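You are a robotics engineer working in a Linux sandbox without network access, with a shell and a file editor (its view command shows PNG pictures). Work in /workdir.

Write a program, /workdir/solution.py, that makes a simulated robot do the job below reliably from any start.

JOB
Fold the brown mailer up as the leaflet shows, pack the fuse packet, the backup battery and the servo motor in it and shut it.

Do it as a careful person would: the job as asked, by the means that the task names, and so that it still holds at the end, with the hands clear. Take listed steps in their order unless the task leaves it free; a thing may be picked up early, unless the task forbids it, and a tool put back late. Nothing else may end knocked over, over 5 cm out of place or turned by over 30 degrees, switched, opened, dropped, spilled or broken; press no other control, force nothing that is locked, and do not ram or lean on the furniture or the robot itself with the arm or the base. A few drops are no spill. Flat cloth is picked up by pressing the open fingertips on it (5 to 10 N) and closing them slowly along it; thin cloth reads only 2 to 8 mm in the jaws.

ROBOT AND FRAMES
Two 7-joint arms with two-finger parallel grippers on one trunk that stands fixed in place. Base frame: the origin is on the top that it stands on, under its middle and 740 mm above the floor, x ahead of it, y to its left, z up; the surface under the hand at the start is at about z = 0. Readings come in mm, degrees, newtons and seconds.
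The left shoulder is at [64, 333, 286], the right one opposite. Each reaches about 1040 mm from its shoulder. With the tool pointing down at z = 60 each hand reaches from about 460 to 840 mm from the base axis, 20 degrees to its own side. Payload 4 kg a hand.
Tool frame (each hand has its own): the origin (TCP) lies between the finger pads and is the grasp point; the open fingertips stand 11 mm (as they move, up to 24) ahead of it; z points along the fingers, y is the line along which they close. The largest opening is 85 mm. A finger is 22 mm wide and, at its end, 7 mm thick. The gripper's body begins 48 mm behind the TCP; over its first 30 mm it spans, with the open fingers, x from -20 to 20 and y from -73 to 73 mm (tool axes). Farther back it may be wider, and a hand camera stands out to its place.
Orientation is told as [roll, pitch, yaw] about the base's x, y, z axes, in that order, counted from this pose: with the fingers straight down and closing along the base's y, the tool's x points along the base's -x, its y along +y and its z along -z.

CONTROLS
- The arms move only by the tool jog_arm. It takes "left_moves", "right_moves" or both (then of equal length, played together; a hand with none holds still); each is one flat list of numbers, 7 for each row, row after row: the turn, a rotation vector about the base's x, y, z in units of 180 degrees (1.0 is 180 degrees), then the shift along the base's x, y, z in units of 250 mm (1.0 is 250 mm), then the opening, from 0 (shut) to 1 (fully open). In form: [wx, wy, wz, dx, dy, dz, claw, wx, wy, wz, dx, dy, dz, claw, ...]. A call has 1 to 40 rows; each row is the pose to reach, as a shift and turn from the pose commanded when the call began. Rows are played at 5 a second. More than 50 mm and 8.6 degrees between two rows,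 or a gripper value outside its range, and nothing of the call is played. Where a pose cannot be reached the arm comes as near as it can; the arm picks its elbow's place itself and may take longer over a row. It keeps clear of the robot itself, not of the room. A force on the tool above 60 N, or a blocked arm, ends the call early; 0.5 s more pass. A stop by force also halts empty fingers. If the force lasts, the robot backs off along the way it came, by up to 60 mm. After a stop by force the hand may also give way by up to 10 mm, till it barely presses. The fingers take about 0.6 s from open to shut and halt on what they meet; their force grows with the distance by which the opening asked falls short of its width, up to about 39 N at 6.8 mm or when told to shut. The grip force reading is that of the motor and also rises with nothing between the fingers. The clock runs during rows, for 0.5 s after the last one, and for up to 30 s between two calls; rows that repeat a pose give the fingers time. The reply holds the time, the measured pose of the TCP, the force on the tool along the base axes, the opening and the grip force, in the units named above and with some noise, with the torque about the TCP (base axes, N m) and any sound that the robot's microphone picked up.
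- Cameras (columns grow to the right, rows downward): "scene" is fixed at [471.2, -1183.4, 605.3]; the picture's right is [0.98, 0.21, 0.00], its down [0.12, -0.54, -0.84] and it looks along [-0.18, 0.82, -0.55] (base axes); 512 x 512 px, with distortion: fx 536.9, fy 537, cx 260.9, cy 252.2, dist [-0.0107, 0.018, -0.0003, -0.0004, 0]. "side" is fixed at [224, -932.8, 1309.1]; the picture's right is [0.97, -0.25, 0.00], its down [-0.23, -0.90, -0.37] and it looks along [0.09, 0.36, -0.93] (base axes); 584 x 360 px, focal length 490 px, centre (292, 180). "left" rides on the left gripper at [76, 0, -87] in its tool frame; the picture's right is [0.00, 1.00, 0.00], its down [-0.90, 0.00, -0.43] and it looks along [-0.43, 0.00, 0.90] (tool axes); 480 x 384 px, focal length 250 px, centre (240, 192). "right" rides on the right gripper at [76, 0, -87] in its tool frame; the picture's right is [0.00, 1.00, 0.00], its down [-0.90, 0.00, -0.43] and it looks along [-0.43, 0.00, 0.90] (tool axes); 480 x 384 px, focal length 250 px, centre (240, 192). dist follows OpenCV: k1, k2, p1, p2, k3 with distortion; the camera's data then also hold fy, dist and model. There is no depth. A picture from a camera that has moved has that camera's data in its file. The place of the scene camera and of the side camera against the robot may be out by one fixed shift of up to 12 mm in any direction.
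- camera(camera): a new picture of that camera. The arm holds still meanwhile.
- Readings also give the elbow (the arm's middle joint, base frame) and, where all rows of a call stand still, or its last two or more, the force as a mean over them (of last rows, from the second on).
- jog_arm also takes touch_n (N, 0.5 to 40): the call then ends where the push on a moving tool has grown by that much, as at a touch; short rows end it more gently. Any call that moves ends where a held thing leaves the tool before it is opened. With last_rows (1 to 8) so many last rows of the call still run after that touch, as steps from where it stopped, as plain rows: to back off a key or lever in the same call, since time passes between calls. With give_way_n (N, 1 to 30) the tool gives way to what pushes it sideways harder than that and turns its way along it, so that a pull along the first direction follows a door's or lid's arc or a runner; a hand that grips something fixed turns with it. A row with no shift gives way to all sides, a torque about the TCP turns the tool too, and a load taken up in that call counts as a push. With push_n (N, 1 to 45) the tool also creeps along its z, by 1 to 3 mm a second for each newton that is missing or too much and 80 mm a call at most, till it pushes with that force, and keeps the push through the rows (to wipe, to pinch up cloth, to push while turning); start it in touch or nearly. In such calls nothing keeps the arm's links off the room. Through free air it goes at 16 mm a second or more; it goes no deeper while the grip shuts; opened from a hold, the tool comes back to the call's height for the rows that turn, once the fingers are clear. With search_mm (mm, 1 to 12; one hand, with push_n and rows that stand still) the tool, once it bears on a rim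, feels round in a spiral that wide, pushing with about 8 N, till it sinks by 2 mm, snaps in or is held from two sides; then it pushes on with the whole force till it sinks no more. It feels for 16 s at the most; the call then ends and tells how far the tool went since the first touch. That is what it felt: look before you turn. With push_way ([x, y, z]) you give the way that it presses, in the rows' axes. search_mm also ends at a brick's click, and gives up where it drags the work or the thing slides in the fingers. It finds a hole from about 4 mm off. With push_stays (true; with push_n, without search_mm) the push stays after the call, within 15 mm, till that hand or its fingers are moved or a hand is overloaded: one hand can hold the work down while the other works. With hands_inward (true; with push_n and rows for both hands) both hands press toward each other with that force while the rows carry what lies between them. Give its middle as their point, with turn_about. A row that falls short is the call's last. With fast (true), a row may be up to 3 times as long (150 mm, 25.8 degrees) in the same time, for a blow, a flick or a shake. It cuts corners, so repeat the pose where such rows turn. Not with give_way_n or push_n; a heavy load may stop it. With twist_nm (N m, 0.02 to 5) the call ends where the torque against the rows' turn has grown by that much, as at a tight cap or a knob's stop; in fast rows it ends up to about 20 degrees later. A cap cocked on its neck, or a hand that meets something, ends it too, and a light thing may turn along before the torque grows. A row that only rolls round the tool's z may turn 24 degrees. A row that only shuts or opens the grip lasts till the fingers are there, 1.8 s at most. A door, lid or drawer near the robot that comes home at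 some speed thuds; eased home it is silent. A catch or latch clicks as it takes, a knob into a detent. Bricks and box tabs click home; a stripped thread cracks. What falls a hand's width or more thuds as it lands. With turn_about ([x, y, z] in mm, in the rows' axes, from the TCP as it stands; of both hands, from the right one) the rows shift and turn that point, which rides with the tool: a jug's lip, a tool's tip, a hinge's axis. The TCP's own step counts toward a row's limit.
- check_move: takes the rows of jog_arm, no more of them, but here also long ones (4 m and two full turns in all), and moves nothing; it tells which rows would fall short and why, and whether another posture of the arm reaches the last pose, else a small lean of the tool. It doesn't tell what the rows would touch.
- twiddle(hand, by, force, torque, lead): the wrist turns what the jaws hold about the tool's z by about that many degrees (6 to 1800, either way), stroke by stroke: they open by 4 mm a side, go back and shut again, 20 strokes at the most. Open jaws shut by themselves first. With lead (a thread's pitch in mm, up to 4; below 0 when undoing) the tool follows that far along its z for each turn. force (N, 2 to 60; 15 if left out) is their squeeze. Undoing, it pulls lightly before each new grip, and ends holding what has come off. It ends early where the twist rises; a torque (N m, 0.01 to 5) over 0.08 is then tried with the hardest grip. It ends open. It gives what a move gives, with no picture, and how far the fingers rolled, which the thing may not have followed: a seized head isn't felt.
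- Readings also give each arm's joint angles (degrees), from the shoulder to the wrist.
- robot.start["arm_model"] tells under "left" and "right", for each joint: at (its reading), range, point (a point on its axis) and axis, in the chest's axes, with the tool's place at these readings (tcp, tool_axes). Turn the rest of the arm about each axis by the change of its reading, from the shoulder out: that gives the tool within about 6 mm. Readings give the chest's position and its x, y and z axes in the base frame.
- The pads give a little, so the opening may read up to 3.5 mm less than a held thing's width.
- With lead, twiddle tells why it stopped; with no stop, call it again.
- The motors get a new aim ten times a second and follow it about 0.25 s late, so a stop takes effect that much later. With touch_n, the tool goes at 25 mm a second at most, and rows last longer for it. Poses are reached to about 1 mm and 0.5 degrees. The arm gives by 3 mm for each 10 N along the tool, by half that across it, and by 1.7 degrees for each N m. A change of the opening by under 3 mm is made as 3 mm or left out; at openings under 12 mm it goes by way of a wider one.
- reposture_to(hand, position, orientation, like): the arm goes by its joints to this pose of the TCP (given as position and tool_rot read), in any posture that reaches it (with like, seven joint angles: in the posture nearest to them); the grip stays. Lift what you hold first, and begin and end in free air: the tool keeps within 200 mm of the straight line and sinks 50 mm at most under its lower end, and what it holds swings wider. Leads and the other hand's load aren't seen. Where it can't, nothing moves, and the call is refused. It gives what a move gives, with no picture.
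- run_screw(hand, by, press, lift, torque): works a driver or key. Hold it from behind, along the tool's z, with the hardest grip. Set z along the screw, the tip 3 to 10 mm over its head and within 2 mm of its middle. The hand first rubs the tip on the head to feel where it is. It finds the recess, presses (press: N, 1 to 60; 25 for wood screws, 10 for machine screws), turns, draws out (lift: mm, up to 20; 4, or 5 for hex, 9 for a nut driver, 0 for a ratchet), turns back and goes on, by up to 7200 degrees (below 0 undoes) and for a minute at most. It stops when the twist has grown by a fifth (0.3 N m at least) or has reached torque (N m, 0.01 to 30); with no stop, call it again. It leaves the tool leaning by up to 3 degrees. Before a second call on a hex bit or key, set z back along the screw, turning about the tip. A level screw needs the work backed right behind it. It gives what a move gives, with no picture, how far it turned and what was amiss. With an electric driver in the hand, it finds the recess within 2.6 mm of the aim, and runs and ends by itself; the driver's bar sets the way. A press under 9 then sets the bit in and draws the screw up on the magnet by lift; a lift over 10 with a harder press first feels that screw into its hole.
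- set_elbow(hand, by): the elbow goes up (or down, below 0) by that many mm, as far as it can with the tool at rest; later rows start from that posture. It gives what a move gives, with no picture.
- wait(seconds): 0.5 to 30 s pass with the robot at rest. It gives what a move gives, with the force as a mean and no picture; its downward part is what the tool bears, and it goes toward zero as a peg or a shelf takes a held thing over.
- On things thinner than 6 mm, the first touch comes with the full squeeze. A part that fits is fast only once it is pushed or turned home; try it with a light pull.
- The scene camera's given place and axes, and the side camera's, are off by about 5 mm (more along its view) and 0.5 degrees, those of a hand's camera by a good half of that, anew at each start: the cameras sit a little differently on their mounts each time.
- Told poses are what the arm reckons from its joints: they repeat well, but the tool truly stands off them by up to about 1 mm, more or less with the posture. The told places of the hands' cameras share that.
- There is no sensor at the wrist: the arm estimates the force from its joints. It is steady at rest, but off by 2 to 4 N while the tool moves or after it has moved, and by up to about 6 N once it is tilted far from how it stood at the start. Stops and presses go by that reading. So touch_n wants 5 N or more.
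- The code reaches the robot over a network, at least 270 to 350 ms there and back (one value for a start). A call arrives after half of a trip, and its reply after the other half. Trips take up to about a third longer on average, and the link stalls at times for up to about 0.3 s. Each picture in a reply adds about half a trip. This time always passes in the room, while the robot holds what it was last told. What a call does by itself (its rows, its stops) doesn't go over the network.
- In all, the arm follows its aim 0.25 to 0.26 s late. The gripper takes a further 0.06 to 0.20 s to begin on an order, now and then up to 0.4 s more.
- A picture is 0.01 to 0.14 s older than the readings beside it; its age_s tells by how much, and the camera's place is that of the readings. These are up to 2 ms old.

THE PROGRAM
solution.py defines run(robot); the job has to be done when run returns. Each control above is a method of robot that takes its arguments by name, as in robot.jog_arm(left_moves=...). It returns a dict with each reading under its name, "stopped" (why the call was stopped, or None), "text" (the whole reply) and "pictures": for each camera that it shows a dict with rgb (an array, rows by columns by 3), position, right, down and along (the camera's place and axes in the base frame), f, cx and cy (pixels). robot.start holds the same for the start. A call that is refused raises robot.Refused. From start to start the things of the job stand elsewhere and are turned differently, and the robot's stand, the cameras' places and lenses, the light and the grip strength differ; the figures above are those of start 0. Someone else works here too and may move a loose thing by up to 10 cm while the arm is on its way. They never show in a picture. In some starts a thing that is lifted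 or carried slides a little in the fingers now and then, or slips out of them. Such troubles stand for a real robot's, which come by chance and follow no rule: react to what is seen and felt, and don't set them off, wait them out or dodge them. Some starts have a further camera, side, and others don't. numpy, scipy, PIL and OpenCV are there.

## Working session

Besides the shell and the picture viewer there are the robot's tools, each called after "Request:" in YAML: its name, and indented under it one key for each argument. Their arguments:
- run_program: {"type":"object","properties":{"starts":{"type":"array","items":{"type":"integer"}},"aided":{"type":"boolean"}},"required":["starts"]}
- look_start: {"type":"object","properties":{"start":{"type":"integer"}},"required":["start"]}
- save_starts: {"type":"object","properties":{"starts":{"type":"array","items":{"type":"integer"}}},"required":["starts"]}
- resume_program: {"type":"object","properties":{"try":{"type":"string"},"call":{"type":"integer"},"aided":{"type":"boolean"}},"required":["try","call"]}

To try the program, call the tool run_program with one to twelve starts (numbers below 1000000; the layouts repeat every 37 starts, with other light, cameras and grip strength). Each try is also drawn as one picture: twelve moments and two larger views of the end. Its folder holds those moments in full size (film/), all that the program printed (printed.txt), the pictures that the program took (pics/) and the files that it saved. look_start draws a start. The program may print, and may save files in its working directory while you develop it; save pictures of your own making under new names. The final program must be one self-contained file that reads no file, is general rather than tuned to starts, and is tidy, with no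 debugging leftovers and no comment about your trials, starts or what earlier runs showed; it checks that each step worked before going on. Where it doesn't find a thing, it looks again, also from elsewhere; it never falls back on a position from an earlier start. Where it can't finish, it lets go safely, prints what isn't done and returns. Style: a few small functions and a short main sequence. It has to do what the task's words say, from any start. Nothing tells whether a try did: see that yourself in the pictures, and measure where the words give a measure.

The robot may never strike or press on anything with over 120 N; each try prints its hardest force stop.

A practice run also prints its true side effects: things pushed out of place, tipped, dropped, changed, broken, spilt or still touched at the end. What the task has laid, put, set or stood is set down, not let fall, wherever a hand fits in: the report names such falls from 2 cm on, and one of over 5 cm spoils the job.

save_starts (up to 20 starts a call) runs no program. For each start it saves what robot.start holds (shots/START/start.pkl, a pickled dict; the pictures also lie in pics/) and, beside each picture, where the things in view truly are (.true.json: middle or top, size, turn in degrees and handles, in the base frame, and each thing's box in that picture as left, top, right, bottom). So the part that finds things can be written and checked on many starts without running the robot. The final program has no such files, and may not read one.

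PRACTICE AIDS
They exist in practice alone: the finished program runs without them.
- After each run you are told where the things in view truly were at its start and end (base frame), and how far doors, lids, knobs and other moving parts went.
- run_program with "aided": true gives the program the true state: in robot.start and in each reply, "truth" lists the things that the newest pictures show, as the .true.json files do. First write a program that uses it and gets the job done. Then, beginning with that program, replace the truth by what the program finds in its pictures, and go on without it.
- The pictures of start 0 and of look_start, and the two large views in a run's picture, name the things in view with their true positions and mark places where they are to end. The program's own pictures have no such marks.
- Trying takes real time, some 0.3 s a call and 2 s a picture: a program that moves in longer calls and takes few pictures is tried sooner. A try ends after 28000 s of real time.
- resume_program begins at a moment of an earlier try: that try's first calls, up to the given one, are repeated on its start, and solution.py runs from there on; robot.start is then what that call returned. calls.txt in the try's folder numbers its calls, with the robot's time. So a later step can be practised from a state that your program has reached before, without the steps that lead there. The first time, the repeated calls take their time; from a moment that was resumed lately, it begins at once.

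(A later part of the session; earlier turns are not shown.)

```bash
cd /workdir && cat steps.py
```

```text
# ---------------------------------------------------------------- finding the work

BENCH = Frame(0, 0, -45)                # u runs along the bench's front edge, v toward the leaflet
RESTS = {'left': BENCH.pose((170, 90, 280), (-10, 0), RIGHTWARD), 'right': BENCH.pose((620, -90, 300), camera=RIGHTWARD)}
LOOKOUTS = [BENCH.pose((620, -90, 330), (0, -15), BACK), BENCH.pose((600, -70, 170), camera=RIGHTWARD),
            BENCH.pose((560, -30, 330), (0, 15), FRONT)]
READY_JOINTS = {'left': [76, 8, 0, 100, 6, 64, -33], 'right': [-43, 5, 0, 95, -15, 80, 90]}
# Where the mailer is put so that both hands can reach what is to be folded next.
FOR_BACK, FOR_SIDES, FOR_LID = Frame(272, -456, -70), Frame(385, -335, -55), Frame(412, -298, -50)
STRIP = 800                             # the bench's u of the strip that the folding leaves free


class Mailer(Frame):
    """Where the mailer lies, and how far its creases are folded."""

    def __init__(self, place):
        super().__init__(*place.xy, place.yaw)
        self.folds = {}

    def put(self, place):
        self.xy, self.yaw = place.xy, place.yaw

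    def nudge(self, u, v):
        self.xy = self.world([u, v])

    def off(self, place):
        """About how far its ends are from where they would be at place."""
        return np.linalg.norm(place.xy - self.xy) + 2 * abs(wrap(place.yaw - self.yaw))


def get_ready(arms):
    arms.travel({'left': [RESTS['left']], 'right': [LOOKOUTS[0]]})
    for hand, joints in READY_JOINTS.items():
        arms.repose(hand, joints)


def survey(arms):
    """Finds the flat mailer, and measures by it how the right camera sits on its mount."""
    for attempt in range(3):
        arms.mounts['right'][:] = 0
        views = [arms.view('right', raised(pose, 25 * attempt)) for pose in LOOKOUTS]
        guess = search(views[-1], Frame(*BENCH.world([480, -70]), 0), {}, range(0, 360, 5))
        place, _, share = fit(views, guess, {}, mount=True)
        note(arms, 'survey', place, share=share, mount=arms.mounts['right'])  # dev
        if share > .7:
            return Mailer(place), views
    raise Unfinished('the flat mailer was not found')


def measure(view, box, creases, held):
    """The best fit of the mailer to a view: where it is expected, near there or, unless it is held, anywhere."""
    best = None, None, 0
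    for turns in (range(-6, 7, 3), None, range(-45, 46, 3))[:2 if held else 3]:
        place, folds = search(view, box, box.folds, turns) if turns else box, dict(box.folds)
        for crease in creases:
            folds[crease] = scan(view, place, folds, crease)
        best = max(best, fit([view], place, folds, creases), key=lambda found: found[2])
        if best[2] > .65:
            break
    return best


def inspect(arms, box, viewpoint, creases=(), hand='right', held=False):
    """Measures the named creases and, unless a hand holds it, the mailer's place, seen from viewpoint(box)."""
    for attempt in range(4):
        view = arms.view(hand, raised(viewpoint(box), 50 * (attempt % 2)))
        place, folds, share = measure(view, box, creases, held)
        note(arms, 'inspect', place, view=view, guess=box, creases=creases, share=share, **{c: folds[c] for c in creases if folds})  # dev
        if share < .5:
            continue
        moved, box.folds = box.off(place), folds
        if not held:
            box.put(place)
        if held or moved < 30:
            return view
    raise Unfinished('the mailer does not look as it should')


def room_lean(box, u, v):
    """A lean along the mailer that keeps the right wrist off its own base."""
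    base = box.local(BASES['right'])
    return np.interp(np.hypot(u - base[0], v - base[1]), [200, 290], [20, 0]) * np.sign(u - base[0])


def over_base(box):
    return box.pose((80, -10, 160), (room_lean(box, 80, -10), 0), RIGHTWARD)


def beside_lid(box):
    return box.pose((140, -30, 160), camera=RIGHTWARD)


def beside_wall(box, side):
    return box.pose((side * 180, 10, 150), (side * 15, 0), FRONT + side * 65)


def across_lid(box):
    return box.pose((130, 0, 215), (38, 0), RIGHTWARD)


def into_box(box):
    return box.pose((0, -15, 130), (0, -12))


# ---------------------------------------------------------------- holding and moving the mailer

def pinch(arms, hand, grip):
    """Shuts the jaws on a standing wall."""
    arms.go(hand, grip)
    note(arms, 'pinch', gap=arms.gap(hand))  # dev
    if not 1.5 < arms.gap(hand) < 5:
        raise Unfinished('the jaws missed the wall')


def slide(arms, box, goal):
    """Moves the mailer over the bench by its front wall."""
    def grip(frame, z, claw):
        return frame.pose((65, -57.5, z), (room_lean(frame, 65, -57.5), 0), RIGHTWARD, claw)

    turn = wrap(goal.yaw - box.yaw)
    drawn = BENCH.world([BENCH.local(goal.xy)[0], BENCH.local(box.xy)[1]])      # first away from what lies beside it
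    way = [Frame(*drawn + (goal.xy - drawn) * min(1, share * max(1, abs(turn) / 60)), box.yaw + turn * share)
           for share in np.linspace(0, 1, int(abs(turn) // 6) + 2)]
    arms.fly('right', grip(box, 95, .6), grip(box, 38, .6))
    pinch(arms, 'right', grip(box, 38, 0))
    arms.go('right', *[grip(frame, 38, 0) for frame in way], step=25)
    arms.go('right', grip(goal, 38, .4))
    arms.fly('right', grip(goal, 100, .4))
    box.put(goal)


def bring(arms, box, goal, viewpoint, creases):
    """Makes sure that the mailer lies at goal, and measures how it lies there."""
    for _ in range(3):
        inspect(arms, box, viewpoint, creases)
        if box.off(goal) < 18:
            return
        slide(arms, box, goal)
    raise Unfinished('the mailer could not be moved')


@contextmanager
def front_held(arms, box, side, u):
    """The hand of that side holds the mailer by its front wall meanwhile."""
    hand = SIDES[side]

    def grip(z, claw):
        return box.pose((side * (u + (z - 38) * .4), -57.5, z), (side * 22, 0), RIGHTWARD, claw)

    arms.fly(hand, grip(130, .5), grip(38, .5))
    pinch(arms, hand, grip(38, 0))
    box.folds['front'] = 90
    yield
    arms.fly(hand, grip(38, .5), grip(38, .5), grip(130, .5), box.pose((side * 190, -40, 140), (side * 20, 0), RIGHTWARD))


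# ---------------------------------------------------------------- the three things

# Each thing's length and width, the opening that takes it, and its u in the box.
THINGS = {'fuse packet': (62, 36, 50, -52), 'backup battery': (52, 33, 47, 52), 'servo motor': (54, 35, 52, 0)}


def locate(arms, name, views=()):
    """Where a thing lies: by the views, else by new ones from the lookouts."""
    for pose in (None, *LOOKOUTS[::-1], raised(LOOKOUTS[1], 160)):
        if pose is not None:
            views = [arms.view('right', at_least(arms.aim['right'], 300), at_least(pose, 300), pose)]
        score, place = max((find_thing(view, name, BENCH.world([640, -30]), 300) for view in views),
                           key=lambda found: found[0], default=(0, None))
        note(arms, 'locate', place, name=name, score=score)  # dev
        if score > .5:
            return place
    raise Unfinished(f'the {name} was not found')


def thing_grip(place, z, gap):
    """The jaws across a thing's width, with the camera turned away from the leaflet."""
    heading = BENCH.yaw - 50 + wrap(place.yaw - BENCH.yaw + 50, 180)
    return Frame(*place.xy, heading + 90).pose((0, 0, z), (0, -12), FRONT, gap / 85)


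def sight(arms, name, place):
    """Brings the right hand over a thing, and follows it if it has been moved."""
    for _ in range(5):
        view = arms.view('right', thing_grip(place, 120, 0))
        score, seen = find_thing(view, name, place.xy)
        note(arms, 'sight', seen, view=view, name=name, score=score)  # dev
        if score > .45 and np.linalg.norm(seen.xy - place.xy) < 30:
            return seen
        place = seen if score > .45 else locate(arms, name)
    raise Unfinished(f'the {name} was not found')


def holds(arms, name):
    return abs(arms.gap('right') - THINGS[name][1]) < 7.5


def pick_up(arms, name, place):
    """Takes a thing in the right hand's jaws, and tells where it lay."""
    _, width, opening, _ = THINGS[name]
    for _ in range(4):
        place = sight(arms, name, place)
        arms.fly('right', thing_grip(place, 80, opening), thing_grip(place, 32, opening))
        if not arms.go('right', thing_grip(place, 6.5, opening), step=5, touch_n=8):
            arms.go('right', thing_grip(place, 6.5, width - 10), rest=2)
            note(arms, 'gripped', name=name, gap=arms.gap('right'))  # dev
            if holds(arms, name):
                return place
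            arms.go('right', thing_grip(place, 6.5, opening), rest=1)
        arms.fly('right', thing_grip(place, 60, opening))
    raise Unfinished(f'the {name} could not be picked up')


def set_down(arms, name, way, descent):
    """Carries the held thing along way and lowers it along descent until it bears. If it meets something
    too soon it is taken back to where it lay. Tells whether it was set down where it should."""
    def carry(poses, **options):
        if holds(arms, name):
            arms.go('right', *[with_claw(pose, (width - 10) / 85) for pose in poses], loaded=True, **options)

    width, origin = THINGS[name][1], arms.aim['right']
    carry(way)
    carry(descent, step=5, touch_n=6)
    note(arms, 'set', name=name, gap=arms.gap('right'), z=arms.aim['right'][2])  # dev
    arrived = holds(arms, name) and arms.aim['right'][2] < 30
    if not arrived:
        carry([at_least(arms.aim['right'], way[-1][2]), *way[::-1], raised(origin, 20)])
        carry([raised(origin, -6)], step=5, touch_n=6)
    free = with_claw(raised(arms.aim['right'], .5), (arms.gap('right') + 8) / 85)
    arms.go('right', free, rest=2)
    arms.fly('right', *[with_claw(pose, free[6]) for pose in descent[-2::-1] if arrived], at_least(free, 100), step=25)
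    return arrived


def in_the_way(name, place):
    corners = BENCH.local(place.world(CORNERS * THINGS[name][:2]))
    return corners[:, 0].min() < STRIP - 32


def free_spot(name, places):
    """The place on the free strip that is nearest to a thing and clear of the others."""
    spots = [BENCH.world([STRIP, v]) for v in range(-205, 151, 5)]
    others = [place.xy for other, place in places.items() if other != name]
    spots = [xy for xy in spots if np.linalg.norm(others - xy, axis=1).min() >= 85]
    return Frame(*min(spots, key=lambda xy: np.linalg.norm(xy - places[name].xy)), BENCH.yaw - 90)


def make_room(arms, views):
    """Sets the things that lie where the mailer needs room aside, and tells where all of them lie."""
    for _ in range(6):
        places = {name: locate(arms, name, views) for name in THINGS}
        strays = [name for name in THINGS if in_the_way(name, places[name])]
        if not strays:
            return places
        for name in strays:
            places[name] = place = pick_up(arms, name, places[name])
            places[name] = spot = free_spot(name, places)
            if not set_down(arms, name, [thing_grip(place, 32, 0), thing_grip(spot, 32, 0)], [thing_grip(spot, 0, 0)]):
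                break
        views = [arms.view('right', LOOKOUTS[2])]
    raise Unfinished('the things could not be set aside')


def pack(arms, box, name, places):
    u = THINGS[name][3]

    def inside(z, share):
        pose = box.pose((u * share, min(0, 10 - z / 4), z), (0, -12))
        return swung(pose, pose[:3], box.way(0, 1), -16 * u / 52)

    def packed():
        score, seen = find_thing(inspect(arms, box, into_box), name, box.xy, top=20)
        note(arms, 'packed', seen, name=name, score=score)  # dev
        return score > .4 and np.all(abs(box.local(seen.xy)) < [76, 44])

    if packed():
        return True
    places[name] = place = pick_up(arms, name, places[name])
    lift = 32 if box.local(place.xy)[0] > 220 else 90
    way = [thing_grip(place, lift, 0), box.pose((160, -20, 90), (0, -12)), inside(90, .6), inside(75, .7)]
    set_down(arms, name, way, [inside(60, .8), inside(24, 1), inside(3, 1)])
    return packed()


# ---------------------------------------------------------------- front and back wall

def drag_clear(arms, box):
    """Drags the flat mailer along until its front ear can rise without meeting the right arm's base."""
    for _ in range(6):
        inspect(arms, box, over_base, ['front'] if box.folds else [])
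        u, v = box.local(BASES['right'])
        beside = max(-119.5 - v, v + 10, 0)
        short = np.sqrt(max(70 ** 2 - beside ** 2, 0)) + 148 - abs(u)
        if beside > 70 or short < 6:
            return
        start, way = box.pose((60, 0, 12), (room_lean(box, 60, 0), 0), RIGHTWARD), -np.sign(u) * (short + 3)
        arms.fly('right', start)
        arms.touch('right')
        arms.go('right', arms.aim['right'], shifted(arms.aim['right'], box.way(1.5 * way, 0)),
                step=6, rest=2, push_n=12, push_way=[0, 0, -1])
        box.nudge(way, 0)
        note(arms, 'dragged', box, short=short)  # dev
        arms.fly('right', raised(arms.aim['right'], 40))
    raise Unfinished('the mailer could not be drawn clear of the arm')


def raise_front(arms, box):
    """The left hand holds the base down. The right one lifts the wall by friction on its edge,
    gets under it and folds it well past upright, for the card springs back."""
    drag_clear(arms, box)
    left, right, inward = unit(box.local(BASES['left'])), box.local(BASES['right']), box.way(0, 1)
    u = max((-70, -35, 35, 70), key=lambda u: 3 * min(np.hypot(u - right[0], 126 + right[1]), 290) - u * left[0])
    hold = box.pose((u + 45 * left[0], 35, 16), 35 * left, np.degrees(np.arctan2(left[1], left[0])) - 90)

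    def at(out, z, lean=0):
        return box.pose((u, -57.5 - out, z), (room_lean(box, u, -126), -lean), FRONT, spot=(-11, 0))

    def arc(fold):
        out, z = polar(np.interp(fold, [45, 70, 90], [54, 50, 48]), fold)
        z = np.interp(fold, [45, 70, 90], [32, 43, 48]) if fold < 90 else z + 2
        return at(out + 1.5, z, np.interp(fold, [45, 90], [0, 15]))

    arms.fly('right', at(69, 200), at(69, 60))
    arms.travel({'right': [at(69, 60), at(69, 9)], 'left': [shifted(hold, 60 * unit(hold[3:5]), 200), hold]})
    arms.pin('left', brace=-7 * inward)
    table = arms.touch('right')
    if box.folds.get('front', 0) < 45:
        push = dict(push_n=17, push_way=[*inward, 0])
        arms.go('right', at(58, table), step=3, rest=5, **push)
        note(arms, 'edge', box, hand='right')  # dev
        lift = [shifted(arms.aim['right'], inward * (62 - out), z) for out, z in (polar(62, fold) for fold in range(3, 46, 3))]
        arms.go('right', *lift, **push)
        note(arms, 'lifted', box, hand='right')  # dev
    arms.go('right', *map(arc, (50, 55, *range(60, 141, 10), 143)), step=12)
    arms.wait(10)
    note(arms, 'over', box)  # dev
    arms.fly('right', arc(115), arc(90), at(25, 55, 15), at(25, 95, 5), step=20)
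    arms.unpin('left', raised(hold, 70), FOR_BACK.pose((-280, 60, 150), (-30, 0), RIGHTWARD))
< truncated lines 341-368 >
...120), tip(100, 280, 0))
    else:
        arms.fly('right', pad(200, 120, 8), pad(238, 30, 8), pad(238, 9, 8))
        table = arms.touch('right')
        arms.go('right', pad(227, table, 8), step=3, rest=5, push_n=8, push_way=[*box.way(0, -1), 0])
        note(arms, 'edge', box, hand='right')  # dev
        box.nudge(0, np.clip(box.local(arms.aim['right'][:2])[1] - 287, -4, 4))
        arms.go('right', *map(swing, (*np.arange(1, 11, 1.5), *range(13, 46, 3))))
        note(arms, 'c43', box, hand='right')  # dev
        arms.go('right', *map(swing, (*range(47, 76, 6), *range(82, 111, 7))))
        note(arms, 'p110', box, hand='right')  # dev
        arms.go('right', swing(100), swing(90), pad(0, 260, 10))
    arms.go('right', tip(150, 240, 25), tip(195, 170, 35), tip(175, 90, 40))
    arms.go('right', tip(120, 55, 40), tip(50, 46, 40), step=25)
    arms.go('right', tip(1.5, 46, 38), step=20, turn=6)
    arms.go('right', *map(arc, (100, 110, 120, 130, 140, 150, 158)), step=12)
    arms.wait(12)
    note(arms, 'over', box)  # dev
    arms.go('right', arc(135), arc(115), arc(95), tip(20, 55, 35), tip(90, 90, 30), step=20)
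    arms.unpin('left', raised(hold, 20), near)
    arms.fly('right', tip(100, 180, 20), tip(100, 280, 0), raised(beside_lid(box), 120))
    box.folds.update({'back': 85, 'lid': 9, 'left back ear': -12, 'right back ear': -12})
    inspect(arms, box, beside_lid, ['back', 'lid'])
    return box.folds['back'] > 76


# ---------------------------------------------------------------- ears and side walls

def fold_ears(arms, box, side):
    """Folds both ears of one side in, well past square."""
    hand = SIDES[side]
    ears = [hand + ' front ear', hand + ' back ear']

    def at(u, v, z, out=35, inward=0):
        return box.pose((side * u, wall * v, z), (side * out, -wall * inward))

    def arc(fold):
        c, s = polar(1, fold)
        off, radius = 1.5 + 11 * abs(c) + 6 * abs(s), np.interp(fold, [30, 90], [43, 38])
        return at(95 + radius * c + off * s, 59 - radius * s + off * c, np.interp(fold, [110, 145], [15, 10]),
                  np.interp(fold, [45, 90], [45, 38]) if wall > 0 else 35, np.interp(fold, [80, 150], [0, 20]))

    bring(arms, box, FOR_SIDES, beside_lid, ['back', 'lid'])
    with front_held(arms, box, -side, 70):
        for wall in (-1, 1):
            arms.fly(hand, *([at(175, 0, 30, 37), at(175, 95, 25, 37), at(140, 90, 15, 45)] if wall > 0
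                             else [at(140, 90, 100), at(138, 90, 15)]))
            arms.go(hand, *map(arc, (*range(0, 91, 15), *range(100, 155, 10), 155)), step=20, rest=10)
            note(arms, 'ear', box, hand=hand)  # dev
            arms.fly(hand, arc(135), arc(110), arc(85), at(150, 10, 30, 38), step=20)
        box.folds.update(dict.fromkeys(ears, 82))
        inspect(arms, box, lambda box: beside_wall(box, side), ['back', *ears], hand, held=True)
    return min(box.folds[ear] for ear in ears) > 55


class SideWall:
    """The poses and strokes with which a hand rolls a side wall over the ears and into its slots.
    Places are told by how far out from the wall's foot they are, and how high."""

    def __init__(self, arms, box, side):
        self.arms, self.box, self.side, self.hand = arms, box, side, SIDES[side]

    def jaws(self, out, z, lean=0, gap=0, spot=0):
        side = self.side
        return self.box.pose((side * (98 + out), -18, z), (side * lean, 0), FRONT, gap / 85, (0, side * spot))

    def pad(self, out, z, lean=5, gap=51):
        return self.jaws(out, z, lean, gap, -gap / 2)

    def astride(self, z, gap):
        """Astride the wall, and leaning so far that the palm meets its rim before the fingertips meet the floor."""
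        return self.box.pose((self.side * (100 - max(gap, 10) / 2), 34, z), (0, -42), FRONT, gap / 85)

    def go(self, *path, **options):
        self.arms.go(self.hand, *path, **options)

    def curl(self):
        """Lifts the inner wall by its edge and curls it up on its own crease."""
        arms, pad = self.arms, self.pad
        push = dict(push_n=9, push_way=[*self.box.way(-self.side, 0), 0])
        arms.fly(self.hand, pad(140, 130), pad(140, 9))
        table = arms.touch(self.hand)
        self.go(pad(128, table), step=3, rest=5, **push)
        self.go(raised(arms.aim[self.hand], 24), step=3, **push)
        self.go(*[pad(*polar(63, fold) + [66, table - np.interp(fold, [25, 90], [0, 10])])
                  for fold in range(35, 96, 10)], step=20)
        note(arms, 'curl', self.box, hand=self.hand)  # dev

    def swing(self):
        """Pinches the inner wall, swings the outer one up by it, and lets it go where it stays."""
        def grip(fold, gap=0, along=30):
            lean = np.interp(fold, [38, 82], [0, 14])
            return self.jaws(*polar(69, fold) + polar(along, 90 + lean) + [0, 2], -lean, gap)

        self.go(grip(0, 22), step=15)
        pinch(self.arms, self.hand, grip(0))
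        self.go(*map(grip, (*range(10, 81, 10), 84)), rest=8)
        note(self.arms, 'swing', self.box, hand=self.hand)  # dev
        self.go(*map(grip, (72, 60, 50, 40)), grip(40, 24), grip(40, 24))
        self.arms.fly(self.hand, grip(40, 24, 90), step=25)
        note(self.arms, 'rest', self.box, hand=self.hand)  # dev

    def gather(self):
        """One finger pushes the wall upright while the other turns the inner wall down over the ears.
        Tells whether all three layers are then between the jaws."""
        pad = self.pad
        self.arms.fly(self.hand, pad(140, 130, 20, 46), pad(140, 60, 42, 46), pad(115, 24, 42, 46), step=25)
        self.go(*[pad(out, z, 42, 46) for out, z in ((92, 25), (62, 39), (38, 49), (20, 52), (4, 52))], step=12)
        note(self.arms, 'up', self.box, hand=self.hand)  # dev
        self.go(pad(3, 50, 0, 42), pad(3, 33, 0, 33), pad(2, 22, 0, 20), step=8, turn=5)
        self.go(self.jaws(-3, 22))
        note(self.arms, 'shut', self.box, hand=self.hand)  # dev
        return 7 < self.arms.gap(self.hand) < 13

    def latch(self):
        """Presses the rim down with the palm, and tells whether the tabs clicked into their slots."""
        arms, astride, clicks = self.arms, self.astride, self.arms.clicks
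        self.go(self.pad(2, 22, 0, 15), self.pad(2, 22, 0, 15), astride(27, 15), step=12)
        self.go(astride(27, 8))
        note(arms, 'astride', self.box, hand=self.hand)  # dev
        self.go(shifted(astride(5, 8), self.box.way(0, -10)), step=4, rest=12, push_n=38, push_way=[0, 0, -1])
        note(arms, 'latched', self.box, hand=self.hand, clicks=arms.clicks - clicks)  # dev
        self.go(astride(24, 8), astride(24, 24), self.pad(9, 30, 0, 24), step=10)
        return arms.clicks > clicks

    def leave(self):
        self.arms.fly(self.hand, self.jaws(-3, 30, 0, 26), self.jaws(0, 120, 0, 26), self.jaws(90, 150, 20), step=25)


def roll_wall(arms, box, side):
    """Raises a side wall and locks its inner wall in the slots."""
    wall, hand = SideWall(arms, box, side), SIDES[side]
    creases = outer, _, inner = [f'{hand} {part}' for part in ('wall', 'rim', 'inner wall')]
    bring(arms, box, FOR_SIDES if side > 0 else FOR_LID, beside_lid, ['lid', outer, inner])
    with front_held(arms, box, -side, 65):
        inspect(arms, box, lambda box: beside_wall(box, side), [outer, inner], hand, held=True)
        if box.folds[outer] < 25:
            if box.folds[inner] < 25:
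                wall.curl()
            else:
                arms.fly(hand, wall.jaws(90, 130, 0, 70), wall.jaws(90, 32, 0, 70))
            box.folds[inner] = 46
            wall.swing()
        box.folds.update(zip(creases, (45, 25, 65)))
        locked = wall.gather() and wall.latch()
        wall.leave()
    if locked:
        box.folds.update(dict.fromkeys([*creases, hand + ' front ear', hand + ' back ear', 'back'], 90))
    return locked


# ---------------------------------------------------------------- the lid

LID_HINGE, LID_LENGTH = np.array([0, 59.7, 64.5]), 111.6


def lid_tilt(box):
    return box.folds['back'] + box.folds['lid'] - 90


def on_lid(box, pose):
    """A pose that is meant for an upright lid, for the lid as it leans."""
    return swung(pose, box.world(LID_HINGE), box.way(1, 0), lid_tilt(box))


def fold_wing(arms, box, side):
    """One finger backs the lid while the other folds the wing nearly flat on it."""
    hand = SIDES[side]
    wing = hand + ' wing'

    def jaws(u, front, back):
        middle = LID_HINGE + [side * u, -(front + back) / 2, 48]
        return on_lid(box, box.pose(middle, (side * 45, 0), RIGHTWARD, (front - back) / 85))

    bring(arms, box, FOR_LID, beside_lid, ['lid'])
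    with front_held(arms, box, -side, 45):
        arms.fly(hand, jaws(170, 40, -5), jaws(170, -28, -73), jaws(133, -28, -73))
        arms.go(hand, jaws(132, -5, -50), jaws(129, 15, -30), jaws(116, 32, -18), jaws(94, 38, -12), step=15)
        arms.go(hand, jaws(76, 33, -7), jaws(63, 19, -3), step=10)
        arms.go(hand, jaws(58, 8, -1.5), step=5, rest=15)
        note(arms, 'wing', box, hand=hand)  # dev
        arms.fly(hand, jaws(63, 20, -8), jaws(78, 36, -10), jaws(125, 36, -10), jaws(170, 40, -5), step=25)
        arms.fly(hand, *straighten(box, side))
        box.folds[wing] = 96
        inspect(arms, box, lambda box: box.pose((side * 85, -20, 200), (side * 15, 0)), [wing], hand, held=True)
        arms.fly(hand, box.pose((side * 180, -30, 170), (side * 15, 0), RIGHTWARD))
    return box.folds[wing] > 70


def straighten(box, side):
    """A way up that bends the wrist back in the plane of its arm."""
    return [box.pose((side * 170, 20, 170), (side * 42, -side * 14), RIGHTWARD),
            box.pose((side * 170, 0, 200), (side * 14, -side * 4), RIGHTWARD)]


def fold_tuck(arms, box):
    """The left hand pinches the tuck from the side and rolls it forward."""
    crease = LID_HINGE + [0, 0, LID_LENGTH]

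    def grip(fold, claw=0., u=60):
        pose = box.pose(crease + [-u, 0, 36], (-90, 0), RIGHTWARD, claw)
        return on_lid(box, swung(pose, box.world(crease), box.way(1, 0), fold))

    bring(arms, box, FOR_LID, beside_lid, ['lid'])
    with front_held(arms, box, 1, 45):
        arms.fly('left', box.pose((-130, 30, 215), (-43, 12), RIGHTWARD, .7), grip(0, .7, 105), grip(0, .7))
        pinch(arms, 'left', grip(0))
        arms.go('left', *map(grip, range(8, 129, 8)), rest=5)
        note(arms, 'tuck', box, hand='left')  # dev
        arms.go('left', *map(grip, range(120, 70, -8)))
        arms.fly('left', grip(72, .3), grip(72, .3, 105), grip(60, .3, 150), *straighten(box, -1))
    box.folds['tuck'] = 68
    inspect(arms, box, lambda box: raised(beside_lid(box), 60), ['lid', 'tuck'])
    return box.folds['tuck'] > 50


def shut_lid(arms, box):
    """The left hand holds the box down by its rim. The right one takes lid and tuck between its open
    fingers, so that the tuck enters behind the front wall, and then presses the lid home."""
    def point(along, under, tilt):
        c, s = polar(1, tilt)
        return LID_HINGE + [25, -along * s - under * c, along * c - under * s]

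    def hook(tilt, behind=0):
        back = point(np.interp(tilt, [20, 55], [90, 62]), -1.5 - behind, tilt)
        _, v, z = back - point(99.9, 33, tilt)
        gap = np.hypot(v, z)
        return box.pose(back, (0, -np.degrees(np.arctan2(z, v))), RIGHTWARD, gap / 85, (0, -gap / 2))

    def press(along, tilt, lean=0, gap=50):
        return box.pose(point(along, -1.5, tilt), (0, -lean), RIGHTWARD, gap / 85, (0, -gap / 2))

    bring(arms, box, FOR_LID, beside_lid if lid_tilt(box) < 45 else across_lid, ['lid'])
    aside, tilt = box.pose((-170, 0, 130), (-22, 0), -155), round(lid_tilt(box))
    arms.fly('left', aside, box.pose((-104, 15, 74), (-22, 0), -155))
    arms.pin('left', 20)
    box.folds.update({'back': 90, 'lid': 90, 'tuck': 90})
    if tilt < 55:
        arms.fly('right', raised(beside_lid(box), 80), raised(hook(tilt, 15), 75), step=30)
        arms.go('right', hook(tilt, 15), hook(tilt + 4), step=15)
        note(arms, 'hooked', box, hand='right')  # dev
        arms.go('right', *map(hook, (*range(tilt + 9, 56, 5), 58, 61, 64, 67)))
        note(arms, 't67', box, hand='right')  # dev
        arms.go('right', press(70, 69, 8, 70), press(82, 74, 0, 60), press(90, 79), step=6)
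    else:
        arms.fly('right', raised(press(90, 50), 60), press(90, 50))
    arms.go('right', press(95, 85), press(95, 91), press(95, 95), step=3.5, rest=10)
    note(arms, 'pressed', box, hand='right')  # dev
    arms.fly('right', press(95, 85), press(95, 50), step=8)
    arms.unpin('left', aside, RESTS['left'])
    inspect(arms, box, across_lid, ['lid'])
    return lid_tilt(box) > 86


# ---------------------------------------------------------------- the job

def clear_hands(arms):
    """Lets go, draws both hands back along their fingers, and takes them up and away."""
    def let_go(hand):
        pose = with_claw(raised(arms.measured(hand), 3), min(1, (arms.gap(hand) + 15) / 85))
        arms.go(hand, pose, rest=2)
        way = -tool_of(pose)[1][:, 2] * np.interp(pose[2], [150, 250], [90, 0])
        arms.fly(hand, shifted(pose, way[:2], way[2]), step=25)

    def withdraw(hand):
        arms.fly(hand, at_least(arms.aim[hand], 260), step=25)
        arms.fly(hand, RESTS[hand])

    for action in (let_go, withdraw, withdraw):
        for hand in ('right', 'left'):
            with suppress(Unfinished, arms.robot.Refused):
                action(hand)


def insist(what, step, arms, *arguments):
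    """Does a step until its own check passes."""
    reason = 'it would not stay'
    for _ in range(3):
        try:
            if step(arms, *arguments):
                return
        except (Unfinished, arms.robot.Refused) as trouble:
            reason = trouble
            note(arms, 'TROUBLE', what=what, why=str(trouble))  # dev
            clear_hands(arms)
        note(arms, 'AGAIN', what=what)  # dev
    raise Unfinished(f'{what}, and what follows ({reason})')


def do_job(arms):
    get_ready(arms)
    box, views = survey(arms)
    places = make_room(arms, views)
    insist('raising the front wall', raise_front, arms, box)
    insist('raising the back wall', raise_back, arms, box)
    for side in (-1, 1):
        insist(f'folding the {SIDES[side]} ears', fold_ears, arms, box, side)
    for side in (1, -1):
        insist(f'locking the {SIDES[side]} wall', roll_wall, arms, box, side)
    for name in THINGS:
        insist(f'packing the {name}', pack, arms, box, name, places)
    insist('folding the right wing', fold_wing, arms, box, 1)
    insist('folding the tuck', fold_tuck, arms, box)
    insist('folding the left wing', fold_wing, arms, box, -1)
    insist('shutting the lid', shut_lid, arms, box)


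def run(robot):
    robot = Logged(robot)  # dev
    arms = Arms(robot)
    try:
        do_job(arms)
    except (Unfinished, robot.Refused) as trouble:
        print('Not done:', trouble)
    clear_hands(arms)
    finish(arms)  # dev
```

```bash
cd /workdir && sed -n 338,372p steps.py; cat dev.py; cat lg.sh build.sh; grep -c . allfake.out; grep SHORT allfake.out | head
```

```text
    note(arms, 'over', box)  # dev
    arms.fly('right', arc(115), arc(90), at(25, 55, 15), at(25, 95, 5), step=20)
    arms.unpin('left', raised(hold, 70), FOR_BACK.pose((-280, 60, 150), (-30, 0), RIGHTWARD))
    box.folds['front'] = 84
    inspect(arms, box, over_base, ['front'])
    return box.folds['front'] > 68


def raise_back(arms, box):
    """The left hand holds the left wall down. The right one lifts the far edge of the tuck, swings
    back wall and lid up as one, and then folds the back wall's crease well past upright."""
    def pad(out, z, lean):
        return box.pose((-40, 57.5 + out, z), (0, lean), RIGHTWARD, .6, (0, -25.5))

    def tip(out, z, lean):
        return box.pose((-20, 57.5 + out, z), (0, lean), RIGHTWARD, 0, (0, 6))

    def swing(fold):
        lean, radius = np.interp(fold, [22, 34, 60, 110], [8, 25, 25, 0]), np.interp(fold, [0, 10, 25, 45], [225, 224, 219, 226])
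        return pad(*polar(radius, fold) + [0, table] - polar(np.interp(fold, [27, 45], [0, 26]), 90 - lean), lean)

    def arc(fold):
        return tip(*polar(46, fold) + [1.5, 2], np.interp(fold, [110, 160], [30, 5]))

    standing = box.folds.get('back', 0) > 30
    bring(arms, box, FOR_BACK, beside_lid if standing else over_base, ['front'])
    hold, near = box.pose((-140, 0, 20), (-35, 0), RIGHTWARD), box.pose((-250, 10, 70), (-35, 0), RIGHTWARD)
    arms.fly('left', near, raised(hold, 20), hold)
    arms.pin('left', brace=box.way(0, 3))
    if standing:
        arms.fly('right', raised(beside_lid(box), 120), tip(100, 280, 0))
    else:
        arms.fly('right', pad(200, 120, 8), pad(238, 30, 8), pad(238, 9, 8))
        table = arms.touch('right')
        arms.go('right', pad(227, table, 8), step=3, rest=5, push_n=8, push_way=[*box.way(0, -1), 0])


import pickle, os
np.set_printoptions(precision=1, suppress=True, linewidth=200)
LOG = []; TRUTH = {}; SHORTS = []
def log(*a):
    LOG.append(' '.join(map(str, a)))
    if os.environ.get('FAKE'): return
    open('log.txt', 'a').write(LOG[-1] + '\n')
SHORT = lambda n: ''.join(w[0] for w in n.split()).upper() if n.count(' ') > 1 else n.split()[0]
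class Logged:
    def __init__(s, r): s.r = r; s.start = r.start; s.Refused = r.Refused; s.n = 0; s.truth = r.start.get('truth'); s.clock = r.start['clock']
    def __getattr__(s, name):
        f = getattr(s.r, name)
        def call(**k):
            rep = f(**k); s.n += 1; s.truth = rep.get('truth'); s.clock = rep.get('clock', s.clock)
            extra = [l for l in rep['text'].split('\n') if l and not l.startswith(('clock', 'left_', 'right_', 'chest', 'left joints', 'right joints', 'stops so far'))]
            if extra and name != 'camera' and not ('touch_n' in k and 'changed by as much' in rep['text'] and len(extra) == 1): log('   #%d %s' % (s.n, name), [e[:170] for e in extra])
            return rep
        return call
def note(arms, tag, place=None, hand=None, view=None, guess=None, creases=None, **values):
    T = {x['name']: x for x in (arms.robot.truth or [])}; s = '#%d t%.0f %s' % (arms.robot.n, arms.robot.clock, tag)
    t = T.get(values.get('name', 'brown mailer'))
    if t and place is not None: s += ' err%s' % np.r_[place.local(t['centre'][:2]), wrap(t['yaw'] - place.yaw, 180)].round(1) + (' tilt %s' % t['tilt'] if t.get('tilt') else '')
    elif place is not None: s += ' at%s' % np.r_[place.xy, place.yaw].round(1)
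    s += ' ' + ' '.join('%s=%s' % (k, v if isinstance(v, str) else np.round(v, 2)) for k, v in values.items())
    if 'name' not in values: s += ' | ' + ' '.join('%s=%.0f' % (SHORT(n[13:]), x['now']) for n, x in sorted(T.items()) if n.startswith('brown mailer ') and abs(x.get('now', 0)) > 1.5)
    if hand:
        F = np.array(arms.reply[hand + '_ft_force'], float); F[:2] = F[:2] @ spin(place.yaw)
        s += ' | %s %s F%s gap %s J3 %.0f' % (hand[0], place.local(arms.measured(hand)[:3]).round(0).astype(int), F.round(0).astype(int), arms.gap(hand), arms.reply[hand + '_joint angles'][2])
        o = 'left' if hand == 'right' else 'right'
        if tag in ('edge', 'curl', 'upright', 'press', 'latched'): s += ' o%s' % place.local(arms.measured(o)[:3]).round(0).astype(int)
    log(s)
    if view is not None and not os.environ.get('FAKE'):
        pickle.dump(dict(pic=view.picture, mount=view.mount.copy(), truth=arms.robot.truth, tag=tag, creases=creases, values=values, place=place and (*place.xy, place.yaw),
                         guess=guess and (*guess.xy, guess.yaw), folds=guess and dict(guess.folds)), open('v%03d.pkl' % arms.robot.n, 'wb'))
def finish(arms): log('end')

def resumed(arms, folds, shift=(0, 0), mount=None):
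    t = [x for x in arms.robot.start['truth'] if x['name'] == 'brown mailer'][0]
    box = Mailer(Frame(*t['centre'][:2], t['yaw'])); box.nudge(*shift); box.folds = dict(folds)
    if mount is not None: arms.mounts['right'][:] = mount
    return box
EARS = {'front': 90, 'back': 82, 'lid': 10, 'left front ear': 82, 'left back ear': 80, 'right front ear': 82, 'right back ear': 80}
#!/bin/bash
# lg.sh run pattern : filtered logs of all starts of a run
for d in runs/$1_start*; do echo "== ${d##*_}"; grep -E "$2" $d/log.txt | sed -e 's/L[FB]E=[78][0-9] //g' -e 's/front=\(89\|90\) //' -e 's/  */ /g' -e 's/ J3 [-0-9]*//' | cut -c1-${3:-170}; done
#!/bin/bash
# build.sh dev|final [extra.py]
if [ "$1" = final ]; then cat core.py sight.py steps.py | grep -v '# dev$' > solution.py; else cat core.py sight.py steps.py dev.py $2 > solution.py; fi
python3 -c "import ast;ast.parse(open('solution.py').read())"
222
```

```bash
cd /workdir && cat sight.py
```

```text
# ---------------------------------------------------------------- the mailer's shape

SIDES = {-1: 'left', 1: 'right'}


def cut_out():
    """Each panel of the flat mailer: the panel it hangs on, the way it points from its crease,
    and its outline, which begins on that crease."""
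    def whole(*half):
        return [*half, *[(-u, v) for u, v in half[::-1]]]

    panels = {'base': (None, (0, 1), whole((98, -57.5), (98, 57.5))),
              'front': ('base', (0, -1), whole((95, -57.5), (95, -119.5))),
              'back': ('base', (0, 1), whole((95, 57.5), (95, 120.5))),
              'lid': ('back', (0, 1), whole((87, 120.5), (87, 232))),
              'tuck': ('lid', (0, 1), whole((83, 232), (83, 268), (78, 281), (65, 287)))}
    ear = np.array([(95, 60), (148, 60), (148, 100), (123, 115), (95, 117)])
    for side, name in SIDES.items():
        for part, parent, outline in (
                ('front ear', 'front', ear * [1, -1]), ('back ear', 'back', ear),
                ('wing', 'lid', [(87, 122), (107, 131), (122, 144), (134, 160), (141, 173), (141, 204), (87, 223)]),
                ('wall', 'base', [(98, -57.5), (161.3, -57.5), (161.3, 57.5), (98, 57.5)]),
                ('rim', name + ' wall', [(161.3, -57.5), (168, -55), (168, 55), (161.3, 57.5)]),
                ('inner wall', name + ' rim', [(168, -55), (229, -52), (229, 52), (168, 55)])):
            panels[f'{name} {part}'] = (parent, (side, 0), np.multiply(outline, [side, 1]))
    return {name: (parent, np.cross([*way, 0], [0, 0, 1]), np.c_[outline, np.full(len(outline), 1.5)])
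            for name, (parent, way, outline) in panels.items()}


PANELS = cut_out()


def shape(box, folds):
    """The panels' corners in the base frame, with the creases folded by so many degrees."""
    placed, corners = {None: (np.eye(3), np.zeros(3))}, []
    for name, (parent, axis, outline) in PANELS.items():
        turn, shift = placed[parent]
        fold = cv2.Rodrigues(np.radians(folds.get(name, 0.)) * axis)[0]
        turn, shift = placed[name] = turn @ fold, shift + turn @ (outline[0] - fold @ outline[0])
        corners.append(box.world(outline @ turn.T + shift))
    return corners


def edge_weights():
    """Matrices that give points along the panels' edges, and the edges' ways, from all corners."""
    count = sum(len(outline) for *_, outline in PANELS.values())
    points, ways, first = [], [], 0
    for *_, outline in PANELS.values():
        for i in range(len(outline)):
            j = (i + 1) % len(outline)
            a, b = np.eye(count)[[first + i, first + j]]
            for t in np.linspace(0, 1, int(np.linalg.norm(outline[j] - outline[i]) // 5) + 2)[1:-1]:
                points.append(a + t * (b - a))
                ways.append(b - a)
        first += len(outline)
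    return np.array(points), np.array(ways)


EDGE_POINTS, EDGE_WAYS = edge_weights()


# ---------------------------------------------------------------- seeing

OWN_FINGERS = np.array([(0, 372), (150, 278), (195, 270), (210, 212), (270, 212), (285, 270), (330, 278),
                        (480, 372), (480, 384), (0, 384)])


def ramp(x, low, high):
    return np.clip((x - low) / (high - low), 0, 1)


def sample(image, pixels):
    x, y = np.moveaxis(np.float32(pixels), -1, 0)
    return cv2.remap(np.float32(image), x, y, cv2.INTER_LINEAR)


class View:
    """A hand camera's picture, taken with shut fingers, and what in it has the colour of card."""

    def __init__(self, picture, mount):
        self.picture, self.mount = picture, mount
        rgb = cv2.GaussianBlur(np.float32(picture['rgb']), (0, 0), .6) + 2
        self.clear = cv2.fillPoly(np.ones(rgb.shape[:2], np.float32), [OWN_FINGERS], 0)
        pixels = rgb[self.clear > 0]
        self.rgb = rgb / np.median(pixels[pixels[:, 2] > np.percentile(pixels[:, 2], 70)], axis=0)
        r, g, b = np.moveaxis(np.log(self.rgb), -1, 0)
        self.card = ramp(r - b, .07, .33) * ramp(g - b, 0, .08) * ramp(r - g, -.03, .04) * ramp(r - 2 * g + b, .25, .1)
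        self.votes = (2 * self.card - 1) * self.clear * ramp(self.rgb.max(axis=2), .2, .3)

    def pixels(self, points, mount=None):
        """Where points show. The mount's error is a turn (degrees) and a shift in the camera's axes;
        its last number tells by how many pixels card looks larger than it is."""
        mount, picture = self.mount if mount is None else mount, self.picture
        seen = (points - picture['position']) @ np.c_[picture['right'], picture['down'], picture['along']]
        seen = seen @ cv2.Rodrigues(np.radians(mount[:3]))[0] + mount[3:6]
        return seen[..., :2] / np.maximum(seen[..., 2:], 20) * picture['f'] + [picture['cx'] - .5, picture['cy'] - .5]

    def plan(self, image, xy, half, z=0, step=1.):
        """The image as seen from straight above, round xy; rows run along y and columns along x."""
        x, y = np.meshgrid(*[middle + np.arange(-half, half + step / 2, step) for middle in xy])
        return sample(image, self.pixels(np.dstack([x, y, np.full_like(x, z)])))

    def covered(self, corners):
        mask = np.zeros(self.card.shape, np.uint8)
        for panel in corners:
            cv2.fillPoly(mask, [np.int32(self.pixels(panel) * 16)], 1, shift=4)
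        return mask

    def outline(self, corners, reach):
        """For the edge points on the mailer's outline: their numbers, outward normals, the card's edge
        nearest to them along those, and how plain that edge is."""
        points, ways = (weights @ np.vstack(corners) for weights in (EDGE_POINTS, EDGE_WAYS))
        at = self.pixels(points)
        normals = (self.pixels(points + .01 * ways) - at) @ spin(90)
        normals /= np.linalg.norm(normals, axis=1)[:, None] + 1e-9
        inside = sample(self.covered(corners), at[:, None] + [[-2.5], [2.5]] * normals[:, None]) @ [1, -1]
        normals *= np.sign(inside)[:, None]
        offsets = np.arange(-reach - 2, reach + 2.1, .5)
        rays = at[:, None] + offsets[:, None] * normals[:, None]
        card = sample(self.card, rays)
        drops = card[:, :-8] - card[:, 8:]
        best = np.argmax(drops - .01 * abs(offsets[4:-4]), axis=1)
        near = np.take_along_axis(card, best[:, None] + np.arange(9), axis=1)
        plain = near[:, 0] - near[:, -1]
        edge = offsets[best] + np.clip((near - near[:, -1:]).sum(axis=1) / np.maximum(plain, .1) - .5, 0, 8) / 2
        keep = np.flatnonzero((abs(inside) > .9) & (sample(abs(self.votes) + 4 * self.card * (1 - self.card)
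                                                           * self.clear, rays)[:, len(offsets) // 2 + 4:].min(axis=1) > .3))
        return keep, normals[keep], (at + edge[:, None] * normals)[keep], plain[keep]


def search(view, box, folds, turns):
    """The place near box, turned by one of turns, where the mailer's silhouette covers most card."""
    votes, best = view.plan(view.votes, box.xy, 520, step=4), (-np.inf, box)
    for turn in turns:
        frame = Frame(*box.xy, box.yaw + turn)
        silhouette = np.zeros((171, 171), np.float32)
        eye = view.picture['position']
        for panel in shape(frame, folds):
            shadow = eye[:2] + (panel[:, :2] - eye[:2]) / np.maximum(1 - panel[:, 2:] / eye[2], .4)
            cv2.fillPoly(silhouette, [np.int32((shadow - box.xy + 340) * 4)], 1, shift=4)
        _, score, _, at = cv2.minMaxLoc(cv2.matchTemplate(votes, silhouette, cv2.TM_CCORR))
        best = max(best, (score, Frame(*(box.xy + np.multiply(at, 4) - 180), frame.yaw)), key=lambda x: x[0])
    return best[1]


def scan(view, box, folds, crease):
    """The fold of a crease, within 90 degrees of what is expected, at which the silhouette covers most card."""
    def score(change):
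        return (view.votes * view.covered(shape(box, {**folds, crease: expected + change}))).sum() - 3 * abs(change)

    expected = folds.get(crease, 0)
    return expected + max(range(-min(90, int(expected) + 12), 36, 3), key=score)


def fit(views, box, folds, creases=(), mount=False):
    """Lays the mailer's outline on the card's edges in the views. Gives its place, its folds with the named
    creases measured, and the share of the outline that matches. With mount, the camera's seat is measured too."""
    def unpack(x):
        return Frame(*x[:3]), {**folds, **dict(zip(creases, x[10:]))}

    def misfit(x):
        points = EDGE_POINTS @ np.vstack(shape(*unpack(x)))
        return np.concatenate([((view.pixels(points[numbers], x[3:10]) - edges) * normals).sum(axis=1) + x[9]
                               for view, (numbers, normals, edges, _) in zip(views, found)])

    x = start = np.r_[box.xy, box.yaw, views[0].mount, [folds.get(name, 0.) for name in creases]]
    leeway = np.r_[30, 30, 10, np.array([.1, .1, .1, 1, 1, 1, .2]) * (1 if mount else 1e-3), np.full(len(creases), 10)]
    for reach in (10, 6, 4, 3):
        found = [view.outline(shape(*unpack(x)), reach) for view in views]
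        plain = np.concatenate([edges[3] for edges in found]) > .45
        for _ in range(4):
            errors = misfit(x)
            slopes = np.column_stack([(misfit(x + .01 * e) - errors) * 100 for e in np.eye(len(x))])
            weighted = slopes.T * plain / (1 + (errors * 4 / reach) ** 2)
            x = x - np.linalg.solve(weighted @ slopes + np.diag(leeway ** -2.),
                                    weighted @ errors + (x - start) / leeway ** 2)
        if mount:
            views[0].mount[:] = x[3:10]
    return *unpack(x), np.sum(plain & (abs(misfit(x)) < 1.5)) / max(len(plain), 100)


# What the top of each thing looks like round the spot where it is gripped, as patches: colour, weight,
# size and middle. The servo is gripped beside its shaft.
LOOKS = {'fuse packet': [('red', 2, (62, 13), (0, 11.5)), ('red', -1, (74, 25), (0, 11.5)),
                         ('dark', 1.6, (29, 9), (0, -12)), ('dark', -.8, (58, 9), (0, -12)),
                         ('card', -.5, (58, 20), (0, -7))],
         'backup battery': [('green', 1.5, (52, 33), (0, 0)), ('green', -2, (41, 19), (0, 0)),
                            ('green', -.5, (64, 45), (0, 0))],
         'servo motor': [('blue', 2, (31, 23), (-9, -5)), ('blue', -1, (45, 37), (-9, -5)),
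                         ('black', .6, (36, 9), (-9, 12.5)), ('black', -.6, (36, 9), (-9, -22.5))]}
CORNERS = np.array([(-.5, -.5), (.5, -.5), (.5, .5), (-.5, .5)])


def find_thing(view, name, xy, half=130, top=17):
    """How well a thing's top shows within half of xy, from 0 to 1, and where, with u along its length."""
    step = half / 130
    r, g, b = np.moveaxis(np.log(view.rgb), -1, 0)
    colours = {'red': ramp(r - 2 * g + b, .06, .22) * ramp(r - b, 0, .1), 'green': ramp(g - np.maximum(r, b), .05, .25),
               'blue': ramp(b - r, .25, .6) * ramp(b - g, .1, .25), 'dark': ramp(g, -.1, -.7),
               'black': ramp(b, -.6, -1), 'card': view.card}
    seen = view.clear * ramp(view.rgb.max(axis=2), .08, .14)
    plans = {colour: view.plan(colours[colour] * seen, xy, half, top, step) for colour, *_ in LOOKS[name]}
    size, best = int(42 / step), (0, None)
    for yaw in range(0, 360, 3):
        grid = Frame(0, 0, yaw).local(np.mgrid[-size:size + 1, -size:size + 1].T * step)
        patterns = dict.fromkeys(plans, 0)
        for colour, weight, extent, middle in LOOKS[name]:
            inside = ramp(abs(grid - middle) - np.divide(extent, 2), step / 2, -step / 2).prod(axis=2)
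            patterns[colour] = patterns[colour] + weight * np.float32(inside)
        match = sum(cv2.matchTemplate(plans[colour], patterns[colour], cv2.TM_CCORR) for colour in plans)
        _, score, _, at = cv2.minMaxLoc(match / sum(p[p > 0].sum() for p in patterns.values()))
        if score > best[0]:
            best = score, Frame(*(xy + (np.add(at, size)) * step - half), yaw)
    return best
```

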